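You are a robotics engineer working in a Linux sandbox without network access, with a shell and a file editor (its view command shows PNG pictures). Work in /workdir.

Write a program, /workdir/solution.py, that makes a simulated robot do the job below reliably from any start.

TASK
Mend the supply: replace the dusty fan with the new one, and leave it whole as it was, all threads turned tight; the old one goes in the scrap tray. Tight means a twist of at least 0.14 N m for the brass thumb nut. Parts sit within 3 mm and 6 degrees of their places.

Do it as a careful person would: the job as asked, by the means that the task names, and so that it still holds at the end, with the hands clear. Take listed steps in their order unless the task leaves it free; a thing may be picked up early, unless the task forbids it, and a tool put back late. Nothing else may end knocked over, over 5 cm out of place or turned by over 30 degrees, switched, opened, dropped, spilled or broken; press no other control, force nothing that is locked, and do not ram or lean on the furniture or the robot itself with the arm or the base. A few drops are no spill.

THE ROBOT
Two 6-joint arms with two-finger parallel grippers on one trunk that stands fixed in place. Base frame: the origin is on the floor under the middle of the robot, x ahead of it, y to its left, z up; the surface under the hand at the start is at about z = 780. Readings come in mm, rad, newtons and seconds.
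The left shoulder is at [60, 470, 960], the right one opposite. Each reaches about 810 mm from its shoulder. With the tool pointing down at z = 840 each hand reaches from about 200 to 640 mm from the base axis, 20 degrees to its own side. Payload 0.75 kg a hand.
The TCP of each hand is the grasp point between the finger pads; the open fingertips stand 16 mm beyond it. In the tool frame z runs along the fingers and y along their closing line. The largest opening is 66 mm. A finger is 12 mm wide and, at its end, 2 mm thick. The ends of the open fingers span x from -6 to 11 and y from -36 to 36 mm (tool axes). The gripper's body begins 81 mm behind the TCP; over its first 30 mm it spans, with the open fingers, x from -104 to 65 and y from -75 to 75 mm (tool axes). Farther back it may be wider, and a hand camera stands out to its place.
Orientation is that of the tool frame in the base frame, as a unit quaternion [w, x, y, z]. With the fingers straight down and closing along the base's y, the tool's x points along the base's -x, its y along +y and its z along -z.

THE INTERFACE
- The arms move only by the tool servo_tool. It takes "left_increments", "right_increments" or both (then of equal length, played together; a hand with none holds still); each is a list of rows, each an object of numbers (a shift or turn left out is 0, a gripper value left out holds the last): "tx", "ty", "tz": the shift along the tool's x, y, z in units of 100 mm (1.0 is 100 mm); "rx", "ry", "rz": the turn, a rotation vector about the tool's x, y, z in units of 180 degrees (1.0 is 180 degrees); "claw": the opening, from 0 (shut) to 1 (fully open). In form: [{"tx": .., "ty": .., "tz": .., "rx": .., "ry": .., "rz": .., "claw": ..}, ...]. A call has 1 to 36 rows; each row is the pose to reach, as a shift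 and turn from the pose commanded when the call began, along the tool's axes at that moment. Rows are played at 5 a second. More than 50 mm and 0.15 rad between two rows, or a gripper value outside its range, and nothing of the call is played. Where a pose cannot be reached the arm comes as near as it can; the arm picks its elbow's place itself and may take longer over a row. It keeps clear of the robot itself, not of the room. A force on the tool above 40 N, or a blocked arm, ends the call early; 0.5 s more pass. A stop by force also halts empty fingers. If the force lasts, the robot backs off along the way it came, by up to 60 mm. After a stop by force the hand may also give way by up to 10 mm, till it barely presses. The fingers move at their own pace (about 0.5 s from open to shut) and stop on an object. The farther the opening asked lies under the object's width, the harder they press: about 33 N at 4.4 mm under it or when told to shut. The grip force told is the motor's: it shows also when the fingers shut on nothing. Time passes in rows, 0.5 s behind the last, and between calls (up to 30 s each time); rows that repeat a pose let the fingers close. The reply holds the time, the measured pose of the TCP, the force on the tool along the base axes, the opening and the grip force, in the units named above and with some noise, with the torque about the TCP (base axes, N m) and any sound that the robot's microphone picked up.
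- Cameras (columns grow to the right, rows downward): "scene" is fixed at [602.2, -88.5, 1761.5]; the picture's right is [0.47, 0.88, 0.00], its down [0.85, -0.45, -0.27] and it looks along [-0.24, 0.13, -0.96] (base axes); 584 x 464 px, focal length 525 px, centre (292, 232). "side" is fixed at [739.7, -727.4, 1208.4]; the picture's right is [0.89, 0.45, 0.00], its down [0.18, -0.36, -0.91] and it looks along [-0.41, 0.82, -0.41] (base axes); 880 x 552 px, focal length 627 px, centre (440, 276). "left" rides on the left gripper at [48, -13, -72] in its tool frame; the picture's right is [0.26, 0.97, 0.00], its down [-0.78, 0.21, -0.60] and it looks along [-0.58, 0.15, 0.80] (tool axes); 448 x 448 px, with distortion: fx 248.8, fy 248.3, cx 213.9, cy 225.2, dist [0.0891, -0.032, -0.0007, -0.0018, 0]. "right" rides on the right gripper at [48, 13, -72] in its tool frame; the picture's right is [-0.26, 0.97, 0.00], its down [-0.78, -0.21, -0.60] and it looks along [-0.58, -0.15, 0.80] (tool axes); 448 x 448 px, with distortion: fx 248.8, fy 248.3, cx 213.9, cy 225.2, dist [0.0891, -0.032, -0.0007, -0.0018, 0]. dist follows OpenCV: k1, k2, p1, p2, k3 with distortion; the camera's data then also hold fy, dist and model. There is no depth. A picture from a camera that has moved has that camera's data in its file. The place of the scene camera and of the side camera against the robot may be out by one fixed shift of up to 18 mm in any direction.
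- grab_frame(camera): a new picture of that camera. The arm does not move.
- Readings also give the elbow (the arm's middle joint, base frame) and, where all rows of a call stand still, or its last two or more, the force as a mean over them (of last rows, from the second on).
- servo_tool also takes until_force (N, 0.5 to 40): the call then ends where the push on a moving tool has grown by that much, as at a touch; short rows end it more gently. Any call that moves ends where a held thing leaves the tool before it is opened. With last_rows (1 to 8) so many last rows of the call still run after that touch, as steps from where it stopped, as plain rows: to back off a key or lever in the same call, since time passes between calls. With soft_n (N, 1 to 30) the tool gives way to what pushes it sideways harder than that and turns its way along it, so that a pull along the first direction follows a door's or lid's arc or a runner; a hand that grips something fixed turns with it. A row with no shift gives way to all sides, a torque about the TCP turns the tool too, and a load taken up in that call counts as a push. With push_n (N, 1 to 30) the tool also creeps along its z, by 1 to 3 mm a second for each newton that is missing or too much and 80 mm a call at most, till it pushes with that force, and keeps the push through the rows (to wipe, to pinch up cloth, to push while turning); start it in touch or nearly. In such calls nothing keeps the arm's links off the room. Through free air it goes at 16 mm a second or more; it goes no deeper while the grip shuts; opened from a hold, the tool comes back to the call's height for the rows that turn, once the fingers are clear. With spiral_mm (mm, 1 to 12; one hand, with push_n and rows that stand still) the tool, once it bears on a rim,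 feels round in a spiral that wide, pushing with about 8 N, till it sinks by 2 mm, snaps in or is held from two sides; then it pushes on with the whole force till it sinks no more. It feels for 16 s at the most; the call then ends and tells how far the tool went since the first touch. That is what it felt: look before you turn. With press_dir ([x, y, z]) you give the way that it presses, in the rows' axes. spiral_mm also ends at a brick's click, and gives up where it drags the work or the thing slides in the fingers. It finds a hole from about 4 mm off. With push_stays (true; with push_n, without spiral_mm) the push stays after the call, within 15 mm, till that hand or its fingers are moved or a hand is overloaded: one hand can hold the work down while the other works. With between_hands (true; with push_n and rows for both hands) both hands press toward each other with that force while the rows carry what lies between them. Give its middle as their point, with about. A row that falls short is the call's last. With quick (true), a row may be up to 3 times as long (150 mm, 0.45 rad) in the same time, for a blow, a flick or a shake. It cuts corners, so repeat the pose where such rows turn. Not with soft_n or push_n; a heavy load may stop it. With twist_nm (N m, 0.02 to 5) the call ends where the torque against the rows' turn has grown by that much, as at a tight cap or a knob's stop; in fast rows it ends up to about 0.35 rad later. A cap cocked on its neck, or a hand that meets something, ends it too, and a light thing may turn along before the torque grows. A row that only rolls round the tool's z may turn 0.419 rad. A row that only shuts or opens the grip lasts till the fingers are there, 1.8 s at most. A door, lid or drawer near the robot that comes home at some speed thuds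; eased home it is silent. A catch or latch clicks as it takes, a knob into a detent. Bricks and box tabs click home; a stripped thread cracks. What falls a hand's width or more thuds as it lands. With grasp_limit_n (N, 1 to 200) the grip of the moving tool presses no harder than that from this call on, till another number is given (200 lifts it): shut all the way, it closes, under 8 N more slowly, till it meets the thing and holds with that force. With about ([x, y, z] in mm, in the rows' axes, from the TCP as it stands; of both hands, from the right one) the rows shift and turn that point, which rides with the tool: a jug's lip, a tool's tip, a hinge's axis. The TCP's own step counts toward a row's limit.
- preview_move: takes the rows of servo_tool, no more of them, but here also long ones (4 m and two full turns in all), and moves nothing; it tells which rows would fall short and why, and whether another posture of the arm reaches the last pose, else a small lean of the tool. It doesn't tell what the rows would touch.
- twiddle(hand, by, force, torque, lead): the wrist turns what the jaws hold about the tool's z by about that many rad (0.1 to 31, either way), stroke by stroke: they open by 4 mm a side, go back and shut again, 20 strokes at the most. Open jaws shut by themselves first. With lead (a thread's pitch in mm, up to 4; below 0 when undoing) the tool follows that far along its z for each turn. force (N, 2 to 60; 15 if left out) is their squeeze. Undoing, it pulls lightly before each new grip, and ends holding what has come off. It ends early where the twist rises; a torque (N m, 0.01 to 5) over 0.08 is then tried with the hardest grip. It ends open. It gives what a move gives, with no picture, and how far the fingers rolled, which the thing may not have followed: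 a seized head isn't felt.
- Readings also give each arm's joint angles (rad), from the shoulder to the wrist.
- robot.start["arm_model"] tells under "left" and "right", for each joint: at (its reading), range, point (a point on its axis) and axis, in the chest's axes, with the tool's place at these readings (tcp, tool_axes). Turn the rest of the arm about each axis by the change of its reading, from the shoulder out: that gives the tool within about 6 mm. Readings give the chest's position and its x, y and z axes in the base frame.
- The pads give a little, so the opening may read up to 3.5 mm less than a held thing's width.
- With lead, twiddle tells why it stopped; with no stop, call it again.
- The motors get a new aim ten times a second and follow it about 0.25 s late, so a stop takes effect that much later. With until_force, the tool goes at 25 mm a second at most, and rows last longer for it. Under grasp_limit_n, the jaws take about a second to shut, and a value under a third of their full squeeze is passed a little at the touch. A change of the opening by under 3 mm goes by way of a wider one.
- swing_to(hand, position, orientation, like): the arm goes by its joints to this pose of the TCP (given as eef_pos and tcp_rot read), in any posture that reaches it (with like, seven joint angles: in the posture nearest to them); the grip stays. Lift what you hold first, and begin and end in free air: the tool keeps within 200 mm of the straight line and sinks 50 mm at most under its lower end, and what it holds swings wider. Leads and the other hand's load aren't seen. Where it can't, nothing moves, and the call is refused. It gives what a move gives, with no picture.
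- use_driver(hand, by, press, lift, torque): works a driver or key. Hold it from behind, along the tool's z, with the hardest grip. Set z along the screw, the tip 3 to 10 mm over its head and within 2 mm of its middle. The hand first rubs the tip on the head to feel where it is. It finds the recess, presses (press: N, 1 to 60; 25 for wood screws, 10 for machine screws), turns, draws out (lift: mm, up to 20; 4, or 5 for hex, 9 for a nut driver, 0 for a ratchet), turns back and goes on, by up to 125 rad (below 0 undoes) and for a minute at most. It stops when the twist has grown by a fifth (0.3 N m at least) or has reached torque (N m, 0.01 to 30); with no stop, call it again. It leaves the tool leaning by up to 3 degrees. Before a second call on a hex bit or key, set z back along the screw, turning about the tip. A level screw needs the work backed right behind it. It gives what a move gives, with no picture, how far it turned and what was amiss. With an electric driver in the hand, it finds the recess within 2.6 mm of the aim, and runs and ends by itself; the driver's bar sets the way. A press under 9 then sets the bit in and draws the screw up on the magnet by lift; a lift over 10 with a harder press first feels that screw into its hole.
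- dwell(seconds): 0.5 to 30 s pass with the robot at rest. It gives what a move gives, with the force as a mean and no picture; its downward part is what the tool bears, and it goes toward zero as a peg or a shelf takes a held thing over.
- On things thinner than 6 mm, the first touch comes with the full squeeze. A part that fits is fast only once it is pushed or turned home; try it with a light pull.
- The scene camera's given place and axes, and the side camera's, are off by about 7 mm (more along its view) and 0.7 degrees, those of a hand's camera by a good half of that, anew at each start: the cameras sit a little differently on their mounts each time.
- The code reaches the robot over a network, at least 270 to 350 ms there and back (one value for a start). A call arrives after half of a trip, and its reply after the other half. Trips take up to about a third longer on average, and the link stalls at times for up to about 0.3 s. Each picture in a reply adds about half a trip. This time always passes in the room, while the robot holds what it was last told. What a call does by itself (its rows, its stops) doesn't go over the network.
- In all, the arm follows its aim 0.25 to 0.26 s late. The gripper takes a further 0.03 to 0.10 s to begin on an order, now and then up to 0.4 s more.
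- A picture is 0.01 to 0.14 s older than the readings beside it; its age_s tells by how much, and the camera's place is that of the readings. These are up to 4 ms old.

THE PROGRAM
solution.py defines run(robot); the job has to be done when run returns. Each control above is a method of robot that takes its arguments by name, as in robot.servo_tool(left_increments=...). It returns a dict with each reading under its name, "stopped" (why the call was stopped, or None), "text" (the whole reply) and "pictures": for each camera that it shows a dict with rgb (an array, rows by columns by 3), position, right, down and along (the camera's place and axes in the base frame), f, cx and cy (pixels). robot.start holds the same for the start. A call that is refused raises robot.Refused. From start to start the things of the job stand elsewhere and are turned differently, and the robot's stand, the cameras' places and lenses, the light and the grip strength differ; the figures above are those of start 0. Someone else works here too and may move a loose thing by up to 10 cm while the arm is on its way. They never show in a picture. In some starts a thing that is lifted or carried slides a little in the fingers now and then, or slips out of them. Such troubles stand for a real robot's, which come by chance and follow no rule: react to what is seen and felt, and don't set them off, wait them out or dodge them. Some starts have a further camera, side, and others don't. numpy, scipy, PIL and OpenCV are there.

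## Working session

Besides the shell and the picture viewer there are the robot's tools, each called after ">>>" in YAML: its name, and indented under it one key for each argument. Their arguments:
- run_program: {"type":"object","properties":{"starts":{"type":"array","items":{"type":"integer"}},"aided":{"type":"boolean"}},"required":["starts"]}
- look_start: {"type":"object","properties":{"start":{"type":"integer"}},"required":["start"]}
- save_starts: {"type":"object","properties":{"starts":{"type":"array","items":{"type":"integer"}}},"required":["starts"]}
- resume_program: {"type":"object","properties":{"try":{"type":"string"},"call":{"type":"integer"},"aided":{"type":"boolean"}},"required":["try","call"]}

Start 0 reads:
time_s: 0.0
left_eef_pos: [340.4, 91.2, 1008.5]
left_tcp_rot: [-0.005, 0.003, 1.0, 0.007]
left_contact_force: [-0.3, -0.4, -0.2]
left_ft_torque: [0.02, 0.0, -0.02]
left_finger_gap: 66.0
left_grip_force: 0.0
left_joint angles: [0.934, 0.414, 0.0, 1.166, 0.0, 1.581, 0.929]
left_elbow: [164.0, 329.1, 1210.9]
right_eef_pos: [339.6, -241.8, 1049.0]
right_tcp_rot: [-0.006, -0.002, 1.0, -0.004]
right_contact_force: [-0.2, -0.1, -0.3]
right_ft_torque: [0.02, 0.0, 0.03]
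right_finger_gap: 66.0
right_grip_force: 0.0
right_joint angles: [0.684, 0.016, 0.0, 1.59, 0.002, 1.552, 0.677]
right_elbow: [110.0, -429.9, 1259.0]
chest position: [-0.1, 0.0, 960.2]
chest axes: [[1.0, -0.0002, 0.0], [0.0002, 1.0, 0.0], [0.0, 0.0, 1.0]]
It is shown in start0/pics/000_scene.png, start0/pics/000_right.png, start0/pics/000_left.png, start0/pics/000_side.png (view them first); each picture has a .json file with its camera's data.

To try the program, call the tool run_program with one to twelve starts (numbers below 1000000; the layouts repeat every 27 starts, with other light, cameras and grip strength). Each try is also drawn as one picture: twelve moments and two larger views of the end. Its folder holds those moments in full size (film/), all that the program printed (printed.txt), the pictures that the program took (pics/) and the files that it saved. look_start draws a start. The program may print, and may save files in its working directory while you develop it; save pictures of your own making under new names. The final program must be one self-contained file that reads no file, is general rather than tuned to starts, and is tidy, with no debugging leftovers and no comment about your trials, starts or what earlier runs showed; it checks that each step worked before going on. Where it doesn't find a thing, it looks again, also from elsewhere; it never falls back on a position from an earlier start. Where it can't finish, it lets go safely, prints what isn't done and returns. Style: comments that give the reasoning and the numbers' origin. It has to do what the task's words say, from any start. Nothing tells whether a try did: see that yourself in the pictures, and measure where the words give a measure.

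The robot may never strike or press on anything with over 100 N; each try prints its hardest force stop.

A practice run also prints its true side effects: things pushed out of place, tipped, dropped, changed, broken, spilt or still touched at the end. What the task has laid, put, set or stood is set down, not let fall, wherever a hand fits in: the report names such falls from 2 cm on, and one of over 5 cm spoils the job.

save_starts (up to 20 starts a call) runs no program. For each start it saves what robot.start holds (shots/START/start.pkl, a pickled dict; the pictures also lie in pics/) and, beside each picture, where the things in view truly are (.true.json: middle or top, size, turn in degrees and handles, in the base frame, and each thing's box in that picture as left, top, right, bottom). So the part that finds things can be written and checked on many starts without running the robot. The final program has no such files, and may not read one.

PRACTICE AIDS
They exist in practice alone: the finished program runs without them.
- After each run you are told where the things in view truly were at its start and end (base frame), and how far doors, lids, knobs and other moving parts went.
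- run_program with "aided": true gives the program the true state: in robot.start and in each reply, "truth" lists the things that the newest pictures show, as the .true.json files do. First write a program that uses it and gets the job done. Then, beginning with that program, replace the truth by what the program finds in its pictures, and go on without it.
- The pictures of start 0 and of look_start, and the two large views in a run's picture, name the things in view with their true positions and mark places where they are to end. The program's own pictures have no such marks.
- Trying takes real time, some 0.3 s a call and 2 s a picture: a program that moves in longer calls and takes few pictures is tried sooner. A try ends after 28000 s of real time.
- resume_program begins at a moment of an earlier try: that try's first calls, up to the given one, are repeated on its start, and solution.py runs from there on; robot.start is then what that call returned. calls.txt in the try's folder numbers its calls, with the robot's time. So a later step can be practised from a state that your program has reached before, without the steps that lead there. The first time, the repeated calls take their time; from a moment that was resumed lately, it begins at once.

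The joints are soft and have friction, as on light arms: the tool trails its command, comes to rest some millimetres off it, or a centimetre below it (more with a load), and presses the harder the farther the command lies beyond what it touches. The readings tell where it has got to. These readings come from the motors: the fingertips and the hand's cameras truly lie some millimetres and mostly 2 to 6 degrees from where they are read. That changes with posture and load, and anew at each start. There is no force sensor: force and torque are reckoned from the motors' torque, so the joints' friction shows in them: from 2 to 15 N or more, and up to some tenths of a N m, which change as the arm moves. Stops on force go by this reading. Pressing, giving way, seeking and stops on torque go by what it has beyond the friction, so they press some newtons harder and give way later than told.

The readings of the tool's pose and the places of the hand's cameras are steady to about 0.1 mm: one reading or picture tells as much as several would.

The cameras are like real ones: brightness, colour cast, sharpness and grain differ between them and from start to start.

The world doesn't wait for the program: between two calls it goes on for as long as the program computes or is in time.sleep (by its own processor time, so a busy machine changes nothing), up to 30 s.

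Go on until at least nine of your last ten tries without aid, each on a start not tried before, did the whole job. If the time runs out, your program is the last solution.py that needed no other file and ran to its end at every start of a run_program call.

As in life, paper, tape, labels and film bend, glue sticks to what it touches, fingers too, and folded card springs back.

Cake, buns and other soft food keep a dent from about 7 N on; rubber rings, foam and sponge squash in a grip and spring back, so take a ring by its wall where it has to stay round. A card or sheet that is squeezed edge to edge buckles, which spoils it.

```bash
cd /workdir; ls -laR . | head -50; cat start0/pics/*.json; nproc; python3 -c "import cv2, numpy, scipy; print(cv2.__version__, numpy.__version__, scipy.__version__)"; pip list 2>/dev/null
```

```text
.:
total 16
drwxr-xr-x  4 agent agent 4096 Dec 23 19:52 .
drwxr-xr-x 22 root  root  4096 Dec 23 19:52 ..
drwxr-xr-x  2 agent agent 4096 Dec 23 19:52 pics
drwxr-xr-x  3 agent agent 4096 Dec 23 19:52 start0

./pics:
total 8
drwxr-xr-x 2 agent agent 4096 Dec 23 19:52 .
drwxr-xr-x 4 agent agent 4096 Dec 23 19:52 ..

./start0:
total 12
drwxr-xr-x 3 agent agent 4096 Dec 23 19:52 .
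drwxr-xr-x 4 agent agent 4096 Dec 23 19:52 ..
drwxr-xr-x 2 agent agent 4096 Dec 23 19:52 pics

./start0/pics:
total 1928
drwxr-xr-x 2 agent agent   4096 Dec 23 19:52 .
drwxr-xr-x 3 agent agent   4096 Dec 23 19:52 ..
-rw-r--r-- 1 agent agent    274 Jan  1  1970 000_left.json
-rw-r--r-- 1 agent agent 284432 Jan  1  1970 000_left.png
-rw-r--r-- 1 agent agent    277 Jan  1  1970 000_right.json
-rw-r--r-- 1 agent agent 273840 Jan  1  1970 000_right.png
-rw-r--r-- 1 agent agent    194 Jan  1  1970 000_scene.json
-rw-r--r-- 1 agent agent 541625 Jan  1  1970 000_scene.png
-rw-r--r-- 1 agent agent    193 Jan  1  1970 000_side.json
-rw-r--r-- 1 agent agent 841141 Jan  1  1970 000_side.png
{"position": [293.6, 77.8, 1080.6], "right": [-0.2513, 0.9678, 0.0162], "down": [0.7827, 0.1933, 0.5916], "along": [0.5694, 0.1614, -0.8061], "f": 248.8, "cx": 213.9, "cy": 225.2, "fy": 248.3, "dist": [0.0891, -0.032, -0.0007, -0.0018, 0], "model": "radial", "age_s": 0.027}{"position": [292.3, -229.3, 1122.4], "right": [0.2506, 0.968, -0.0115], "down": [0.7838, -0.1959, 0.5894], "along": [0.5682, -0.1567, -0.8078], "f": 248.8, "cx": 213.9, "cy": 225.2, "fy": 248.3, "dist": [0.0891, -0.032, -0.0007, -0.0018, 0], "model": "radial", "age_s": 0.041}{"position": [602.2, -88.5, 1761.5], "right": [0.4686, 0.8834, 0.0], "down": [0.8511, -0.4514, -0.2682], "along": [-0.2369, 0.1257, -0.9634], "f": 524.7, "cx": 292.0, "cy": 232.0, "age_s": 0.09}{"position": [739.7, -727.4, 1208.4], "right": [0.892, 0.452, 0.0], "down": [0.1835, -0.362, -0.9139], "along": [-0.4131, 0.8152, -0.4059], "f": 626.8, "cx": 440.0, "cy": 276.0, "age_s": 0.047}2
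4.12.0 2.3.5 1.16.1
```

View /workdir/start0/pics/000_scene.png

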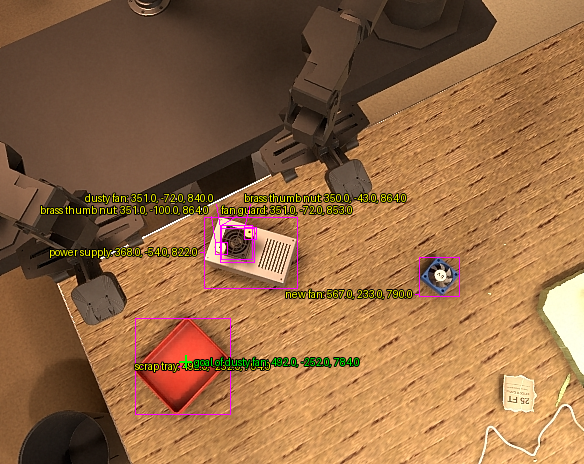

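View /workdir/start0/pics/000_side.png

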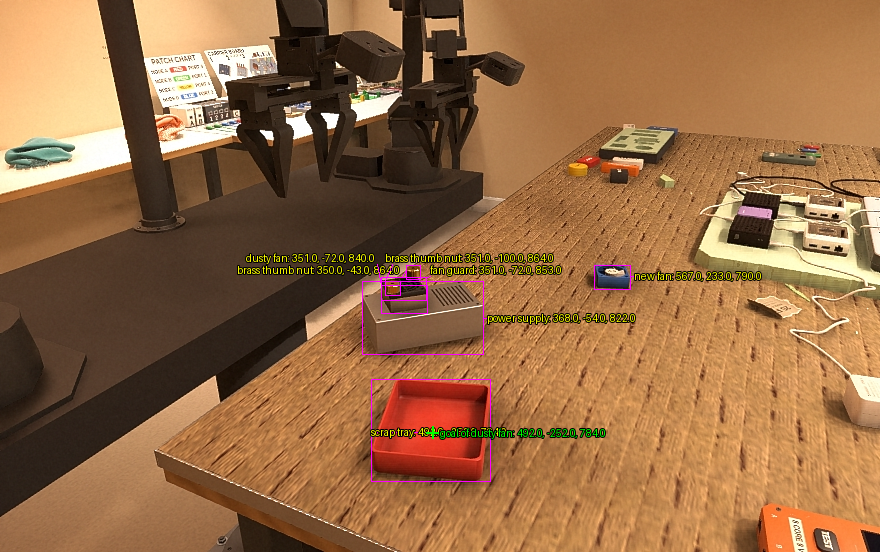

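View /workdir/start0/pics/000_left.png

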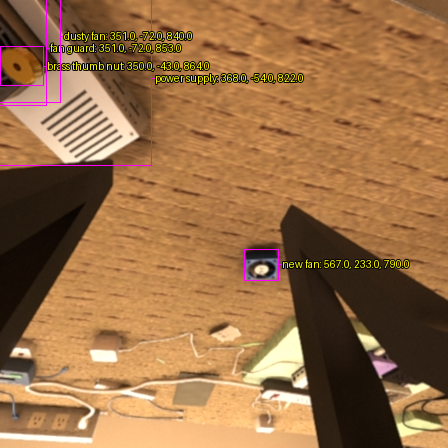

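View /workdir/start0/pics/000_right.png

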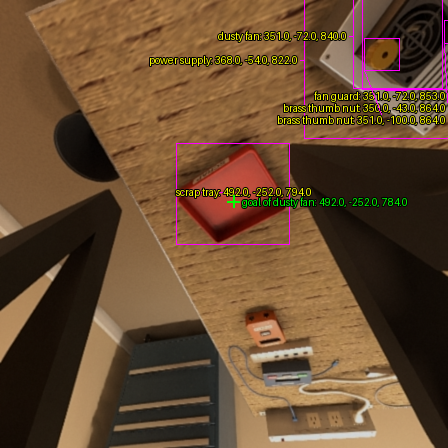

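>>> save_starts:
  starts: [0,1,2,3,4,5,6,7,8,9,10,11,12,13,14,15,16,17,18,19]

```text
shots/0: start.pkl, pics/000_scene.true.json, pics/000_right.true.json, pics/000_left.true.json, pics/000_side.true.json
shots/1: start.pkl, pics/000_scene.true.json, pics/000_right.true.json, pics/000_left.true.json, pics/000_side.true.json
shots/2: start.pkl, pics/000_scene.true.json, pics/000_right.true.json, pics/000_left.true.json, pics/000_side.true.json
shots/3: start.pkl, pics/000_scene.true.json, pics/000_right.true.json, pics/000_left.true.json, pics/000_side.true.json
shots/4: start.pkl, pics/000_scene.true.json, pics/000_right.true.json, pics/000_left.true.json, pics/000_side.true.json
shots/5: start.pkl, pics/000_scene.true.json, pics/000_right.true.json, pics/000_left.true.json, pics/000_side.true.json
shots/6: start.pkl, pics/000_scene.true.json, pics/000_right.true.json, pics/000_left.true.json, pics/000_side.true.json
shots/7: start.pkl, pics/000_scene.true.json, pics/000_right.true.json, pics/000_left.true.json, pics/000_side.true.json
shots/8: start.pkl, pics/000_scene.true.json, pics/000_right.true.json, pics/000_left.true.json, pics/000_side.true.json
shots/9: start.pkl, pics/000_scene.true.json, pics/000_right.true.json, pics/000_left.true.json, pics/000_side.true.json
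shots/10: start.pkl, pics/000_scene.true.json, pics/000_right.true.json, pics/000_left.true.json, pics/000_side.true.json
shots/11: start.pkl, pics/000_scene.true.json, pics/000_right.true.json, pics/000_left.true.json, pics/000_side.true.json
shots/12: start.pkl, pics/000_scene.true.json, pics/000_right.true.json, pics/000_left.true.json, pics/000_side.true.json
shots/13: start.pkl, pics/000_scene.true.json, pics/000_right.true.json, pics/000_left.true.json, pics/000_side.true.json
shots/14: start.pkl, pics/000_scene.true.json, pics/000_right.true.json, pics/000_left.true.json, pics/000_side.true.json
shots/15: start.pkl, pics/000_scene.true.json, pics/000_right.true.json, pics/000_left.true.json, pics/000_side.true.json
shots/16: start.pkl, pics/000_scene.true.json, pics/000_right.true.json, pics/000_left.true.json, pics/000_side.true.json
shots/17: start.pkl, pics/000_scene.true.json, pics/000_right.true.json, pics/000_left.true.json, pics/000_side.true.json
shots/18: start.pkl, pics/000_scene.true.json, pics/000_right.true.json, pics/000_left.true.json, pics/000_side.true.json
shots/19: start.pkl, pics/000_scene.true.json, pics/000_right.true.json, pics/000_left.true.json, pics/000_side.true.json
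```

```bash
cd /workdir; ls shots/0 shots/0/pics shots/1/pics; cat shots/0/pics/000_scene.true.json; python3 -c "
import pickle
s=pickle.load(open('shots/0/start.pkl','rb'))
for k,v in s.items():
    if k=='pictures':
        for c,p in v.items(): print(c,{a:(b.shape if hasattr(b,'shape') and a=='rgb' else b) for a,b in p.items()})
    else: print(k,':',v)
"
```

```text
shots/0:
pics
start.pkl

shots/0/pics:
000_left.json
000_left.png
000_left.true.json
000_right.json
000_right.png
000_right.true.json
000_scene.json
000_scene.png
000_scene.true.json
000_side.json
000_side.png
000_side.true.json

shots/1/pics:
000_left.json
000_left.png
000_left.true.json
000_right.json
000_right.png
000_right.true.json
000_scene.json
000_scene.png
000_scene.true.json
000_side.json
000_side.png
000_side.true.json
{"time_s": 0.0, "things": [{"name": "power supply", "centre": [368.0, -54.0, 822.0], "size": [150.0, 86.0, 85.0], "yaw": -134.0, "tilt": 0, "foot_top_z": [780.0, 865.0], "box": [204, 217, 297, 288]}, {"name": "new fan", "centre": [567.0, 233.0, 790.0], "size": [50.0, 50.0, 20.0], "yaw": -159.0, "tilt": 0, "foot_top_z": [780.0, 800.0], "box": [419, 257, 459, 296]}, {"name": "fan guard", "centre": [351.0, -72.0, 853.0], "size": [50.0, 50.0, 7.0], "yaw": -134.0, "tilt": 0, "foot_top_z": [850.0, 857.0], "box": [221, 225, 252, 259]}, {"name": "brass thumb nut", "centre": [350.0, -43.0, 864.0], "size": [20.0, 20.0, 14.0], "yaw": -134.0, "tilt": 0, "foot_top_z": [857.0, 871.0], "box": [244, 227, 256, 239]}, {"name": "brass thumb nut", "centre": [351.0, -100.0, 864.0], "size": [20.0, 20.0, 14.0], "yaw": -134.0, "tilt": 0, "foot_top_z": [857.0, 871.0], "box": [215, 242, 227, 254]}, {"name": "dusty fan", "centre": [351.0, -72.0, 840.0], "size": [50.0, 50.0, 20.0], "yaw": -134.0, "tilt":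 0, "foot_top_z": [830.0, 850.0], "box": [220, 228, 254, 262]}, {"name": "scrap", "top": [492.0, -252.0, 784.0], "size": [124.0, 104.0], "yaw": -71.0}, {"name": "scrap tray", "centre": [492.0, -252.0, 794.0], "size": [130.0, 110.0, 28.0], "yaw": -71.0, "tilt": 0, "foot_top_z": [780.0, 808.0], "box": [135, 318, 230, 414]}]}stopped : None
text : time_s: 0.0
left_eef_pos: [340.4, 91.2, 1008.5]
left_tcp_rot: [-0.005, 0.003, 1.0, 0.007]
left_contact_force: [-0.3, -0.4, -0.2]
left_ft_torque: [0.02, 0.0, -0.02]
left_finger_gap: 66.0
left_grip_force: 0.0
left_joint angles: [0.934, 0.414, 0.0, 1.166, 0.0, 1.581, 0.929]
left_elbow: [164.0, 329.1, 1210.9]
right_eef_pos: [339.6, -241.8, 1049.0]
right_tcp_rot: [-0.006, -0.002, 1.0, -0.004]
right_contact_force: [-0.2, -0.1, -0.3]
right_ft_torque: [0.02, 0.0, 0.03]
right_finger_gap: 66.0
right_grip_force: 0.0
right_joint angles: [0.684, 0.016, 0.0, 1.59, 0.002, 1.552, 0.677]
right_elbow: [110.0, -429.9, 1259.0]
chest position: [-0.1, 0.0, 960.2]
chest axes: [[1.0, -0.0002, 0.0], [0.0002, 1.0, 0.0], [0.0, 0.0, 1.0]]
time_s : 0.0
left_eef_pos : [340.4, 91.2, 1008.5]
left_tcp_rot : [-0.005, 0.003, 1.0, 0.007]
left_contact_force : [-0.3, -0.4, -0.2]
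left_ft_torque : [0.02, 0.0, -0.02]
left_finger_gap : 66.0
left_grip_force : 0.0
left_joint angles : [0.934, 0.414, 0.0, 1.166, 0.0, 1.581, 0.929]
left_elbow : [164.0, 329.1, 1210.9]
right_eef_pos : [339.6, -241.8, 1049.0]
right_tcp_rot : [-0.006, -0.002, 1.0, -0.004]
right_contact_force : [-0.2, -0.1, -0.3]
right_ft_torque : [0.02, 0.0, 0.03]
right_finger_gap : 66.0
right_grip_force : 0.0
right_joint angles : [0.684, 0.016, 0.0, 1.59, 0.002, 1.552, 0.677]
right_elbow : [110.0, -429.9, 1259.0]
chest position : [-0.1, 0.0, 960.2]
chest axes : [[1.0, -0.0002, 0.0], [0.0002, 1.0, 0.0], [0.0, 0.0, 1.0]]
scene {'position': array([ 602.2,  -88.5, 1761.5]), 'right': array([0.4686, 0.8834, 0.    ]), 'down': array([ 0.8511, -0.4514, -0.2682]), 'along': array([-0.2369,  0.1257, -0.9634]), 'f': 524.7, 'cx': 292.0, 'cy': 232.0, 'age_s': 0.09, 'rgb': (464, 584, 3)}
right {'position': array([ 292.3, -229.3, 1122.4]), 'right': array([ 0.2506,  0.968 , -0.0115]), 'down': array([ 0.7838, -0.1959,  0.5894]), 'along': array([ 0.5682, -0.1567, -0.8078]), 'f': 248.8, 'cx': 213.9, 'cy': 225.2, 'fy': 248.3, 'dist': array([ 0.0891, -0.032 , -0.0007, -0.0018,  0.    ]), 'model': 'radial', 'age_s': 0.041, 'rgb': (448, 448, 3)}
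left {'position': array([ 293.6,   77.8, 1080.6]), 'right': array([-0.2513,  0.9678,  0.0162]), 'down': array([0.7827, 0.1933, 0.5916]), 'along': array([ 0.5694,  0.1614, -0.8061]), 'f': 248.8, 'cx': 213.9, 'cy': 225.2, 'fy': 248.3, 'dist': array([ 0.0891, -0.032 , -0.0007, -0.0018,  0.    ]), 'model': 'radial', 'age_s': 0.027, 'rgb': (448, 448, 3)}
side {'position': array([ 739.7, -727.4, 1208.4]), 'right': array([0.892, 0.452, 0.   ]), 'down': array([ 0.1835, -0.362 , -0.9139]), 'along': array([-0.4131,  0.8152, -0.4059]), 'f': 626.8, 'cx': 440.0, 'cy': 276.0, 'age_s': 0.047, 'rgb': (552, 880, 3)}
arm_model : {'left': {'at': [0.9334, 0.41312, 0.0, 1.16588, 0.00017, 1.58092, 0.92782], 'range': [[-3.05433, 3.05433], [-1.81514, 1.22173], [0.0, 0.0], [0.03491, 3.10669], [-3.05433, 3.05433], [-1.8326, 2.19911], [-3.05433, 3.05433]], 'point': [[60.0, 470.0, -48.1], [60.0, 470.0, 0.0], [60.0, 470.0, 0.0], [164.1, 329.4, 250.8], [283.1, 168.6, 249.2], [342.7, 88.3, 248.4], [341.5, 89.8, 143.7]], 'axis': [[0.0, 0.0, -1.0], [0.8037, 0.5951, 0.0], [0.0, 0.0, 0.0], [0.8037, 0.5951, 0.0], [-0.5951, 0.8036, 0.0082], [0.8037, 0.5951, -0.0001], [0.011, -0.0147, 0.9998]], 'slides': [False, False, False, False, False, False, False], 'tcp': [340.5, 91.2, 48.7], 'tool_axes': [[-0.9999, 0.0047, 0.0103], [0.0048, 0.9999, 0.0146], [-0.0103, 0.0147, -0.9998]]}, 'right': {'at': [0.68347, 0.01501, 0.0, 1.58999, 0.0014, 1.55142, 0.67701], 'range': [[-3.05433, 3.05433], [-1.81514, 1.22173], [0.0, 0.0], [0.03491, 3.10669], [-3.05433, 3.05433], [-1.8326, 2.19911], [-3.05433, 3.05433]], 'point': [[60.0, -470.0, -48.0], [60.0, -470.0, 0.0], [60.0, -470.0, 0.0], [109.7, -429.5, 299.1], [264.7, -303.3, 292.2], [342.2, -240.2, 288.8], [340.8, -241.1, 184.0]], 'axis': [[0.0, 0.0, 1.0], [-0.6315, 0.7754,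 0.0], [0.0, 0.0, 0.0], [-0.6315, 0.7754, 0.0], [0.7749, 0.6311, -0.0343], [-0.6315, 0.7754, 0.0014], [-0.0125, -0.0084, -0.9999]], 'slides': [False, False, False, False, False, False, False], 'tcp': [339.7, -241.9, 89.1], 'tool_axes': [[-0.9999, -0.0057, 0.0117], [-0.0058, 0.9999, -0.0083], [-0.0117, -0.0084, -0.9999]]}}
```

>>> save_starts:
  starts: [20,21,22,23,24,25,26,27,28,29,30,31,32,33,34,35,36,37,38,39]

```text
shots/20: start.pkl, pics/000_scene.true.json, pics/000_right.true.json, pics/000_left.true.json, pics/000_side.true.json
shots/21: start.pkl, pics/000_scene.true.json, pics/000_right.true.json, pics/000_left.true.json, pics/000_side.true.json
shots/22: start.pkl, pics/000_scene.true.json, pics/000_right.true.json, pics/000_left.true.json, pics/000_side.true.json
shots/23: start.pkl, pics/000_scene.true.json, pics/000_right.true.json, pics/000_left.true.json, pics/000_side.true.json
shots/24: start.pkl, pics/000_scene.true.json, pics/000_right.true.json, pics/000_left.true.json, pics/000_side.true.json
shots/25: start.pkl, pics/000_scene.true.json, pics/000_right.true.json, pics/000_left.true.json, pics/000_side.true.json
shots/26: start.pkl, pics/000_scene.true.json, pics/000_right.true.json, pics/000_left.true.json, pics/000_side.true.json
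shots/27: start.pkl, pics/000_scene.true.json, pics/000_right.true.json, pics/000_left.true.json, pics/000_side.true.json
shots/28: start.pkl, pics/000_scene.true.json, pics/000_right.true.json, pics/000_left.true.json, pics/000_side.true.json
shots/29: start.pkl, pics/000_scene.true.json, pics/000_right.true.json, pics/000_left.true.json, pics/000_side.true.json
shots/30: start.pkl, pics/000_scene.true.json, pics/000_right.true.json, pics/000_left.true.json, pics/000_side.true.json
shots/31: start.pkl, pics/000_scene.true.json, pics/000_right.true.json, pics/000_left.true.json, pics/000_side.true.json
shots/32: start.pkl, pics/000_scene.true.json, pics/000_right.true.json, pics/000_left.true.json, pics/000_side.true.json
shots/33: start.pkl, pics/000_scene.true.json, pics/000_right.true.json, pics/000_left.true.json, pics/000_side.true.json
shots/34: start.pkl, pics/000_scene.true.json, pics/000_right.true.json, pics/000_left.true.json, pics/000_side.true.json
shots/35: start.pkl, pics/000_scene.true.json, pics/000_right.true.json, pics/000_left.true.json, pics/000_side.true.json
shots/36: start.pkl, pics/000_scene.true.json, pics/000_right.true.json, pics/000_left.true.json, pics/000_side.true.json
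shots/37: start.pkl, pics/000_scene.true.json, pics/000_right.true.json, pics/000_left.true.json, pics/000_side.true.json
shots/38: start.pkl, pics/000_scene.true.json, pics/000_right.true.json, pics/000_left.true.json, pics/000_side.true.json
shots/39: start.pkl, pics/000_scene.true.json, pics/000_right.true.json, pics/000_left.true.json, pics/000_side.true.json
```

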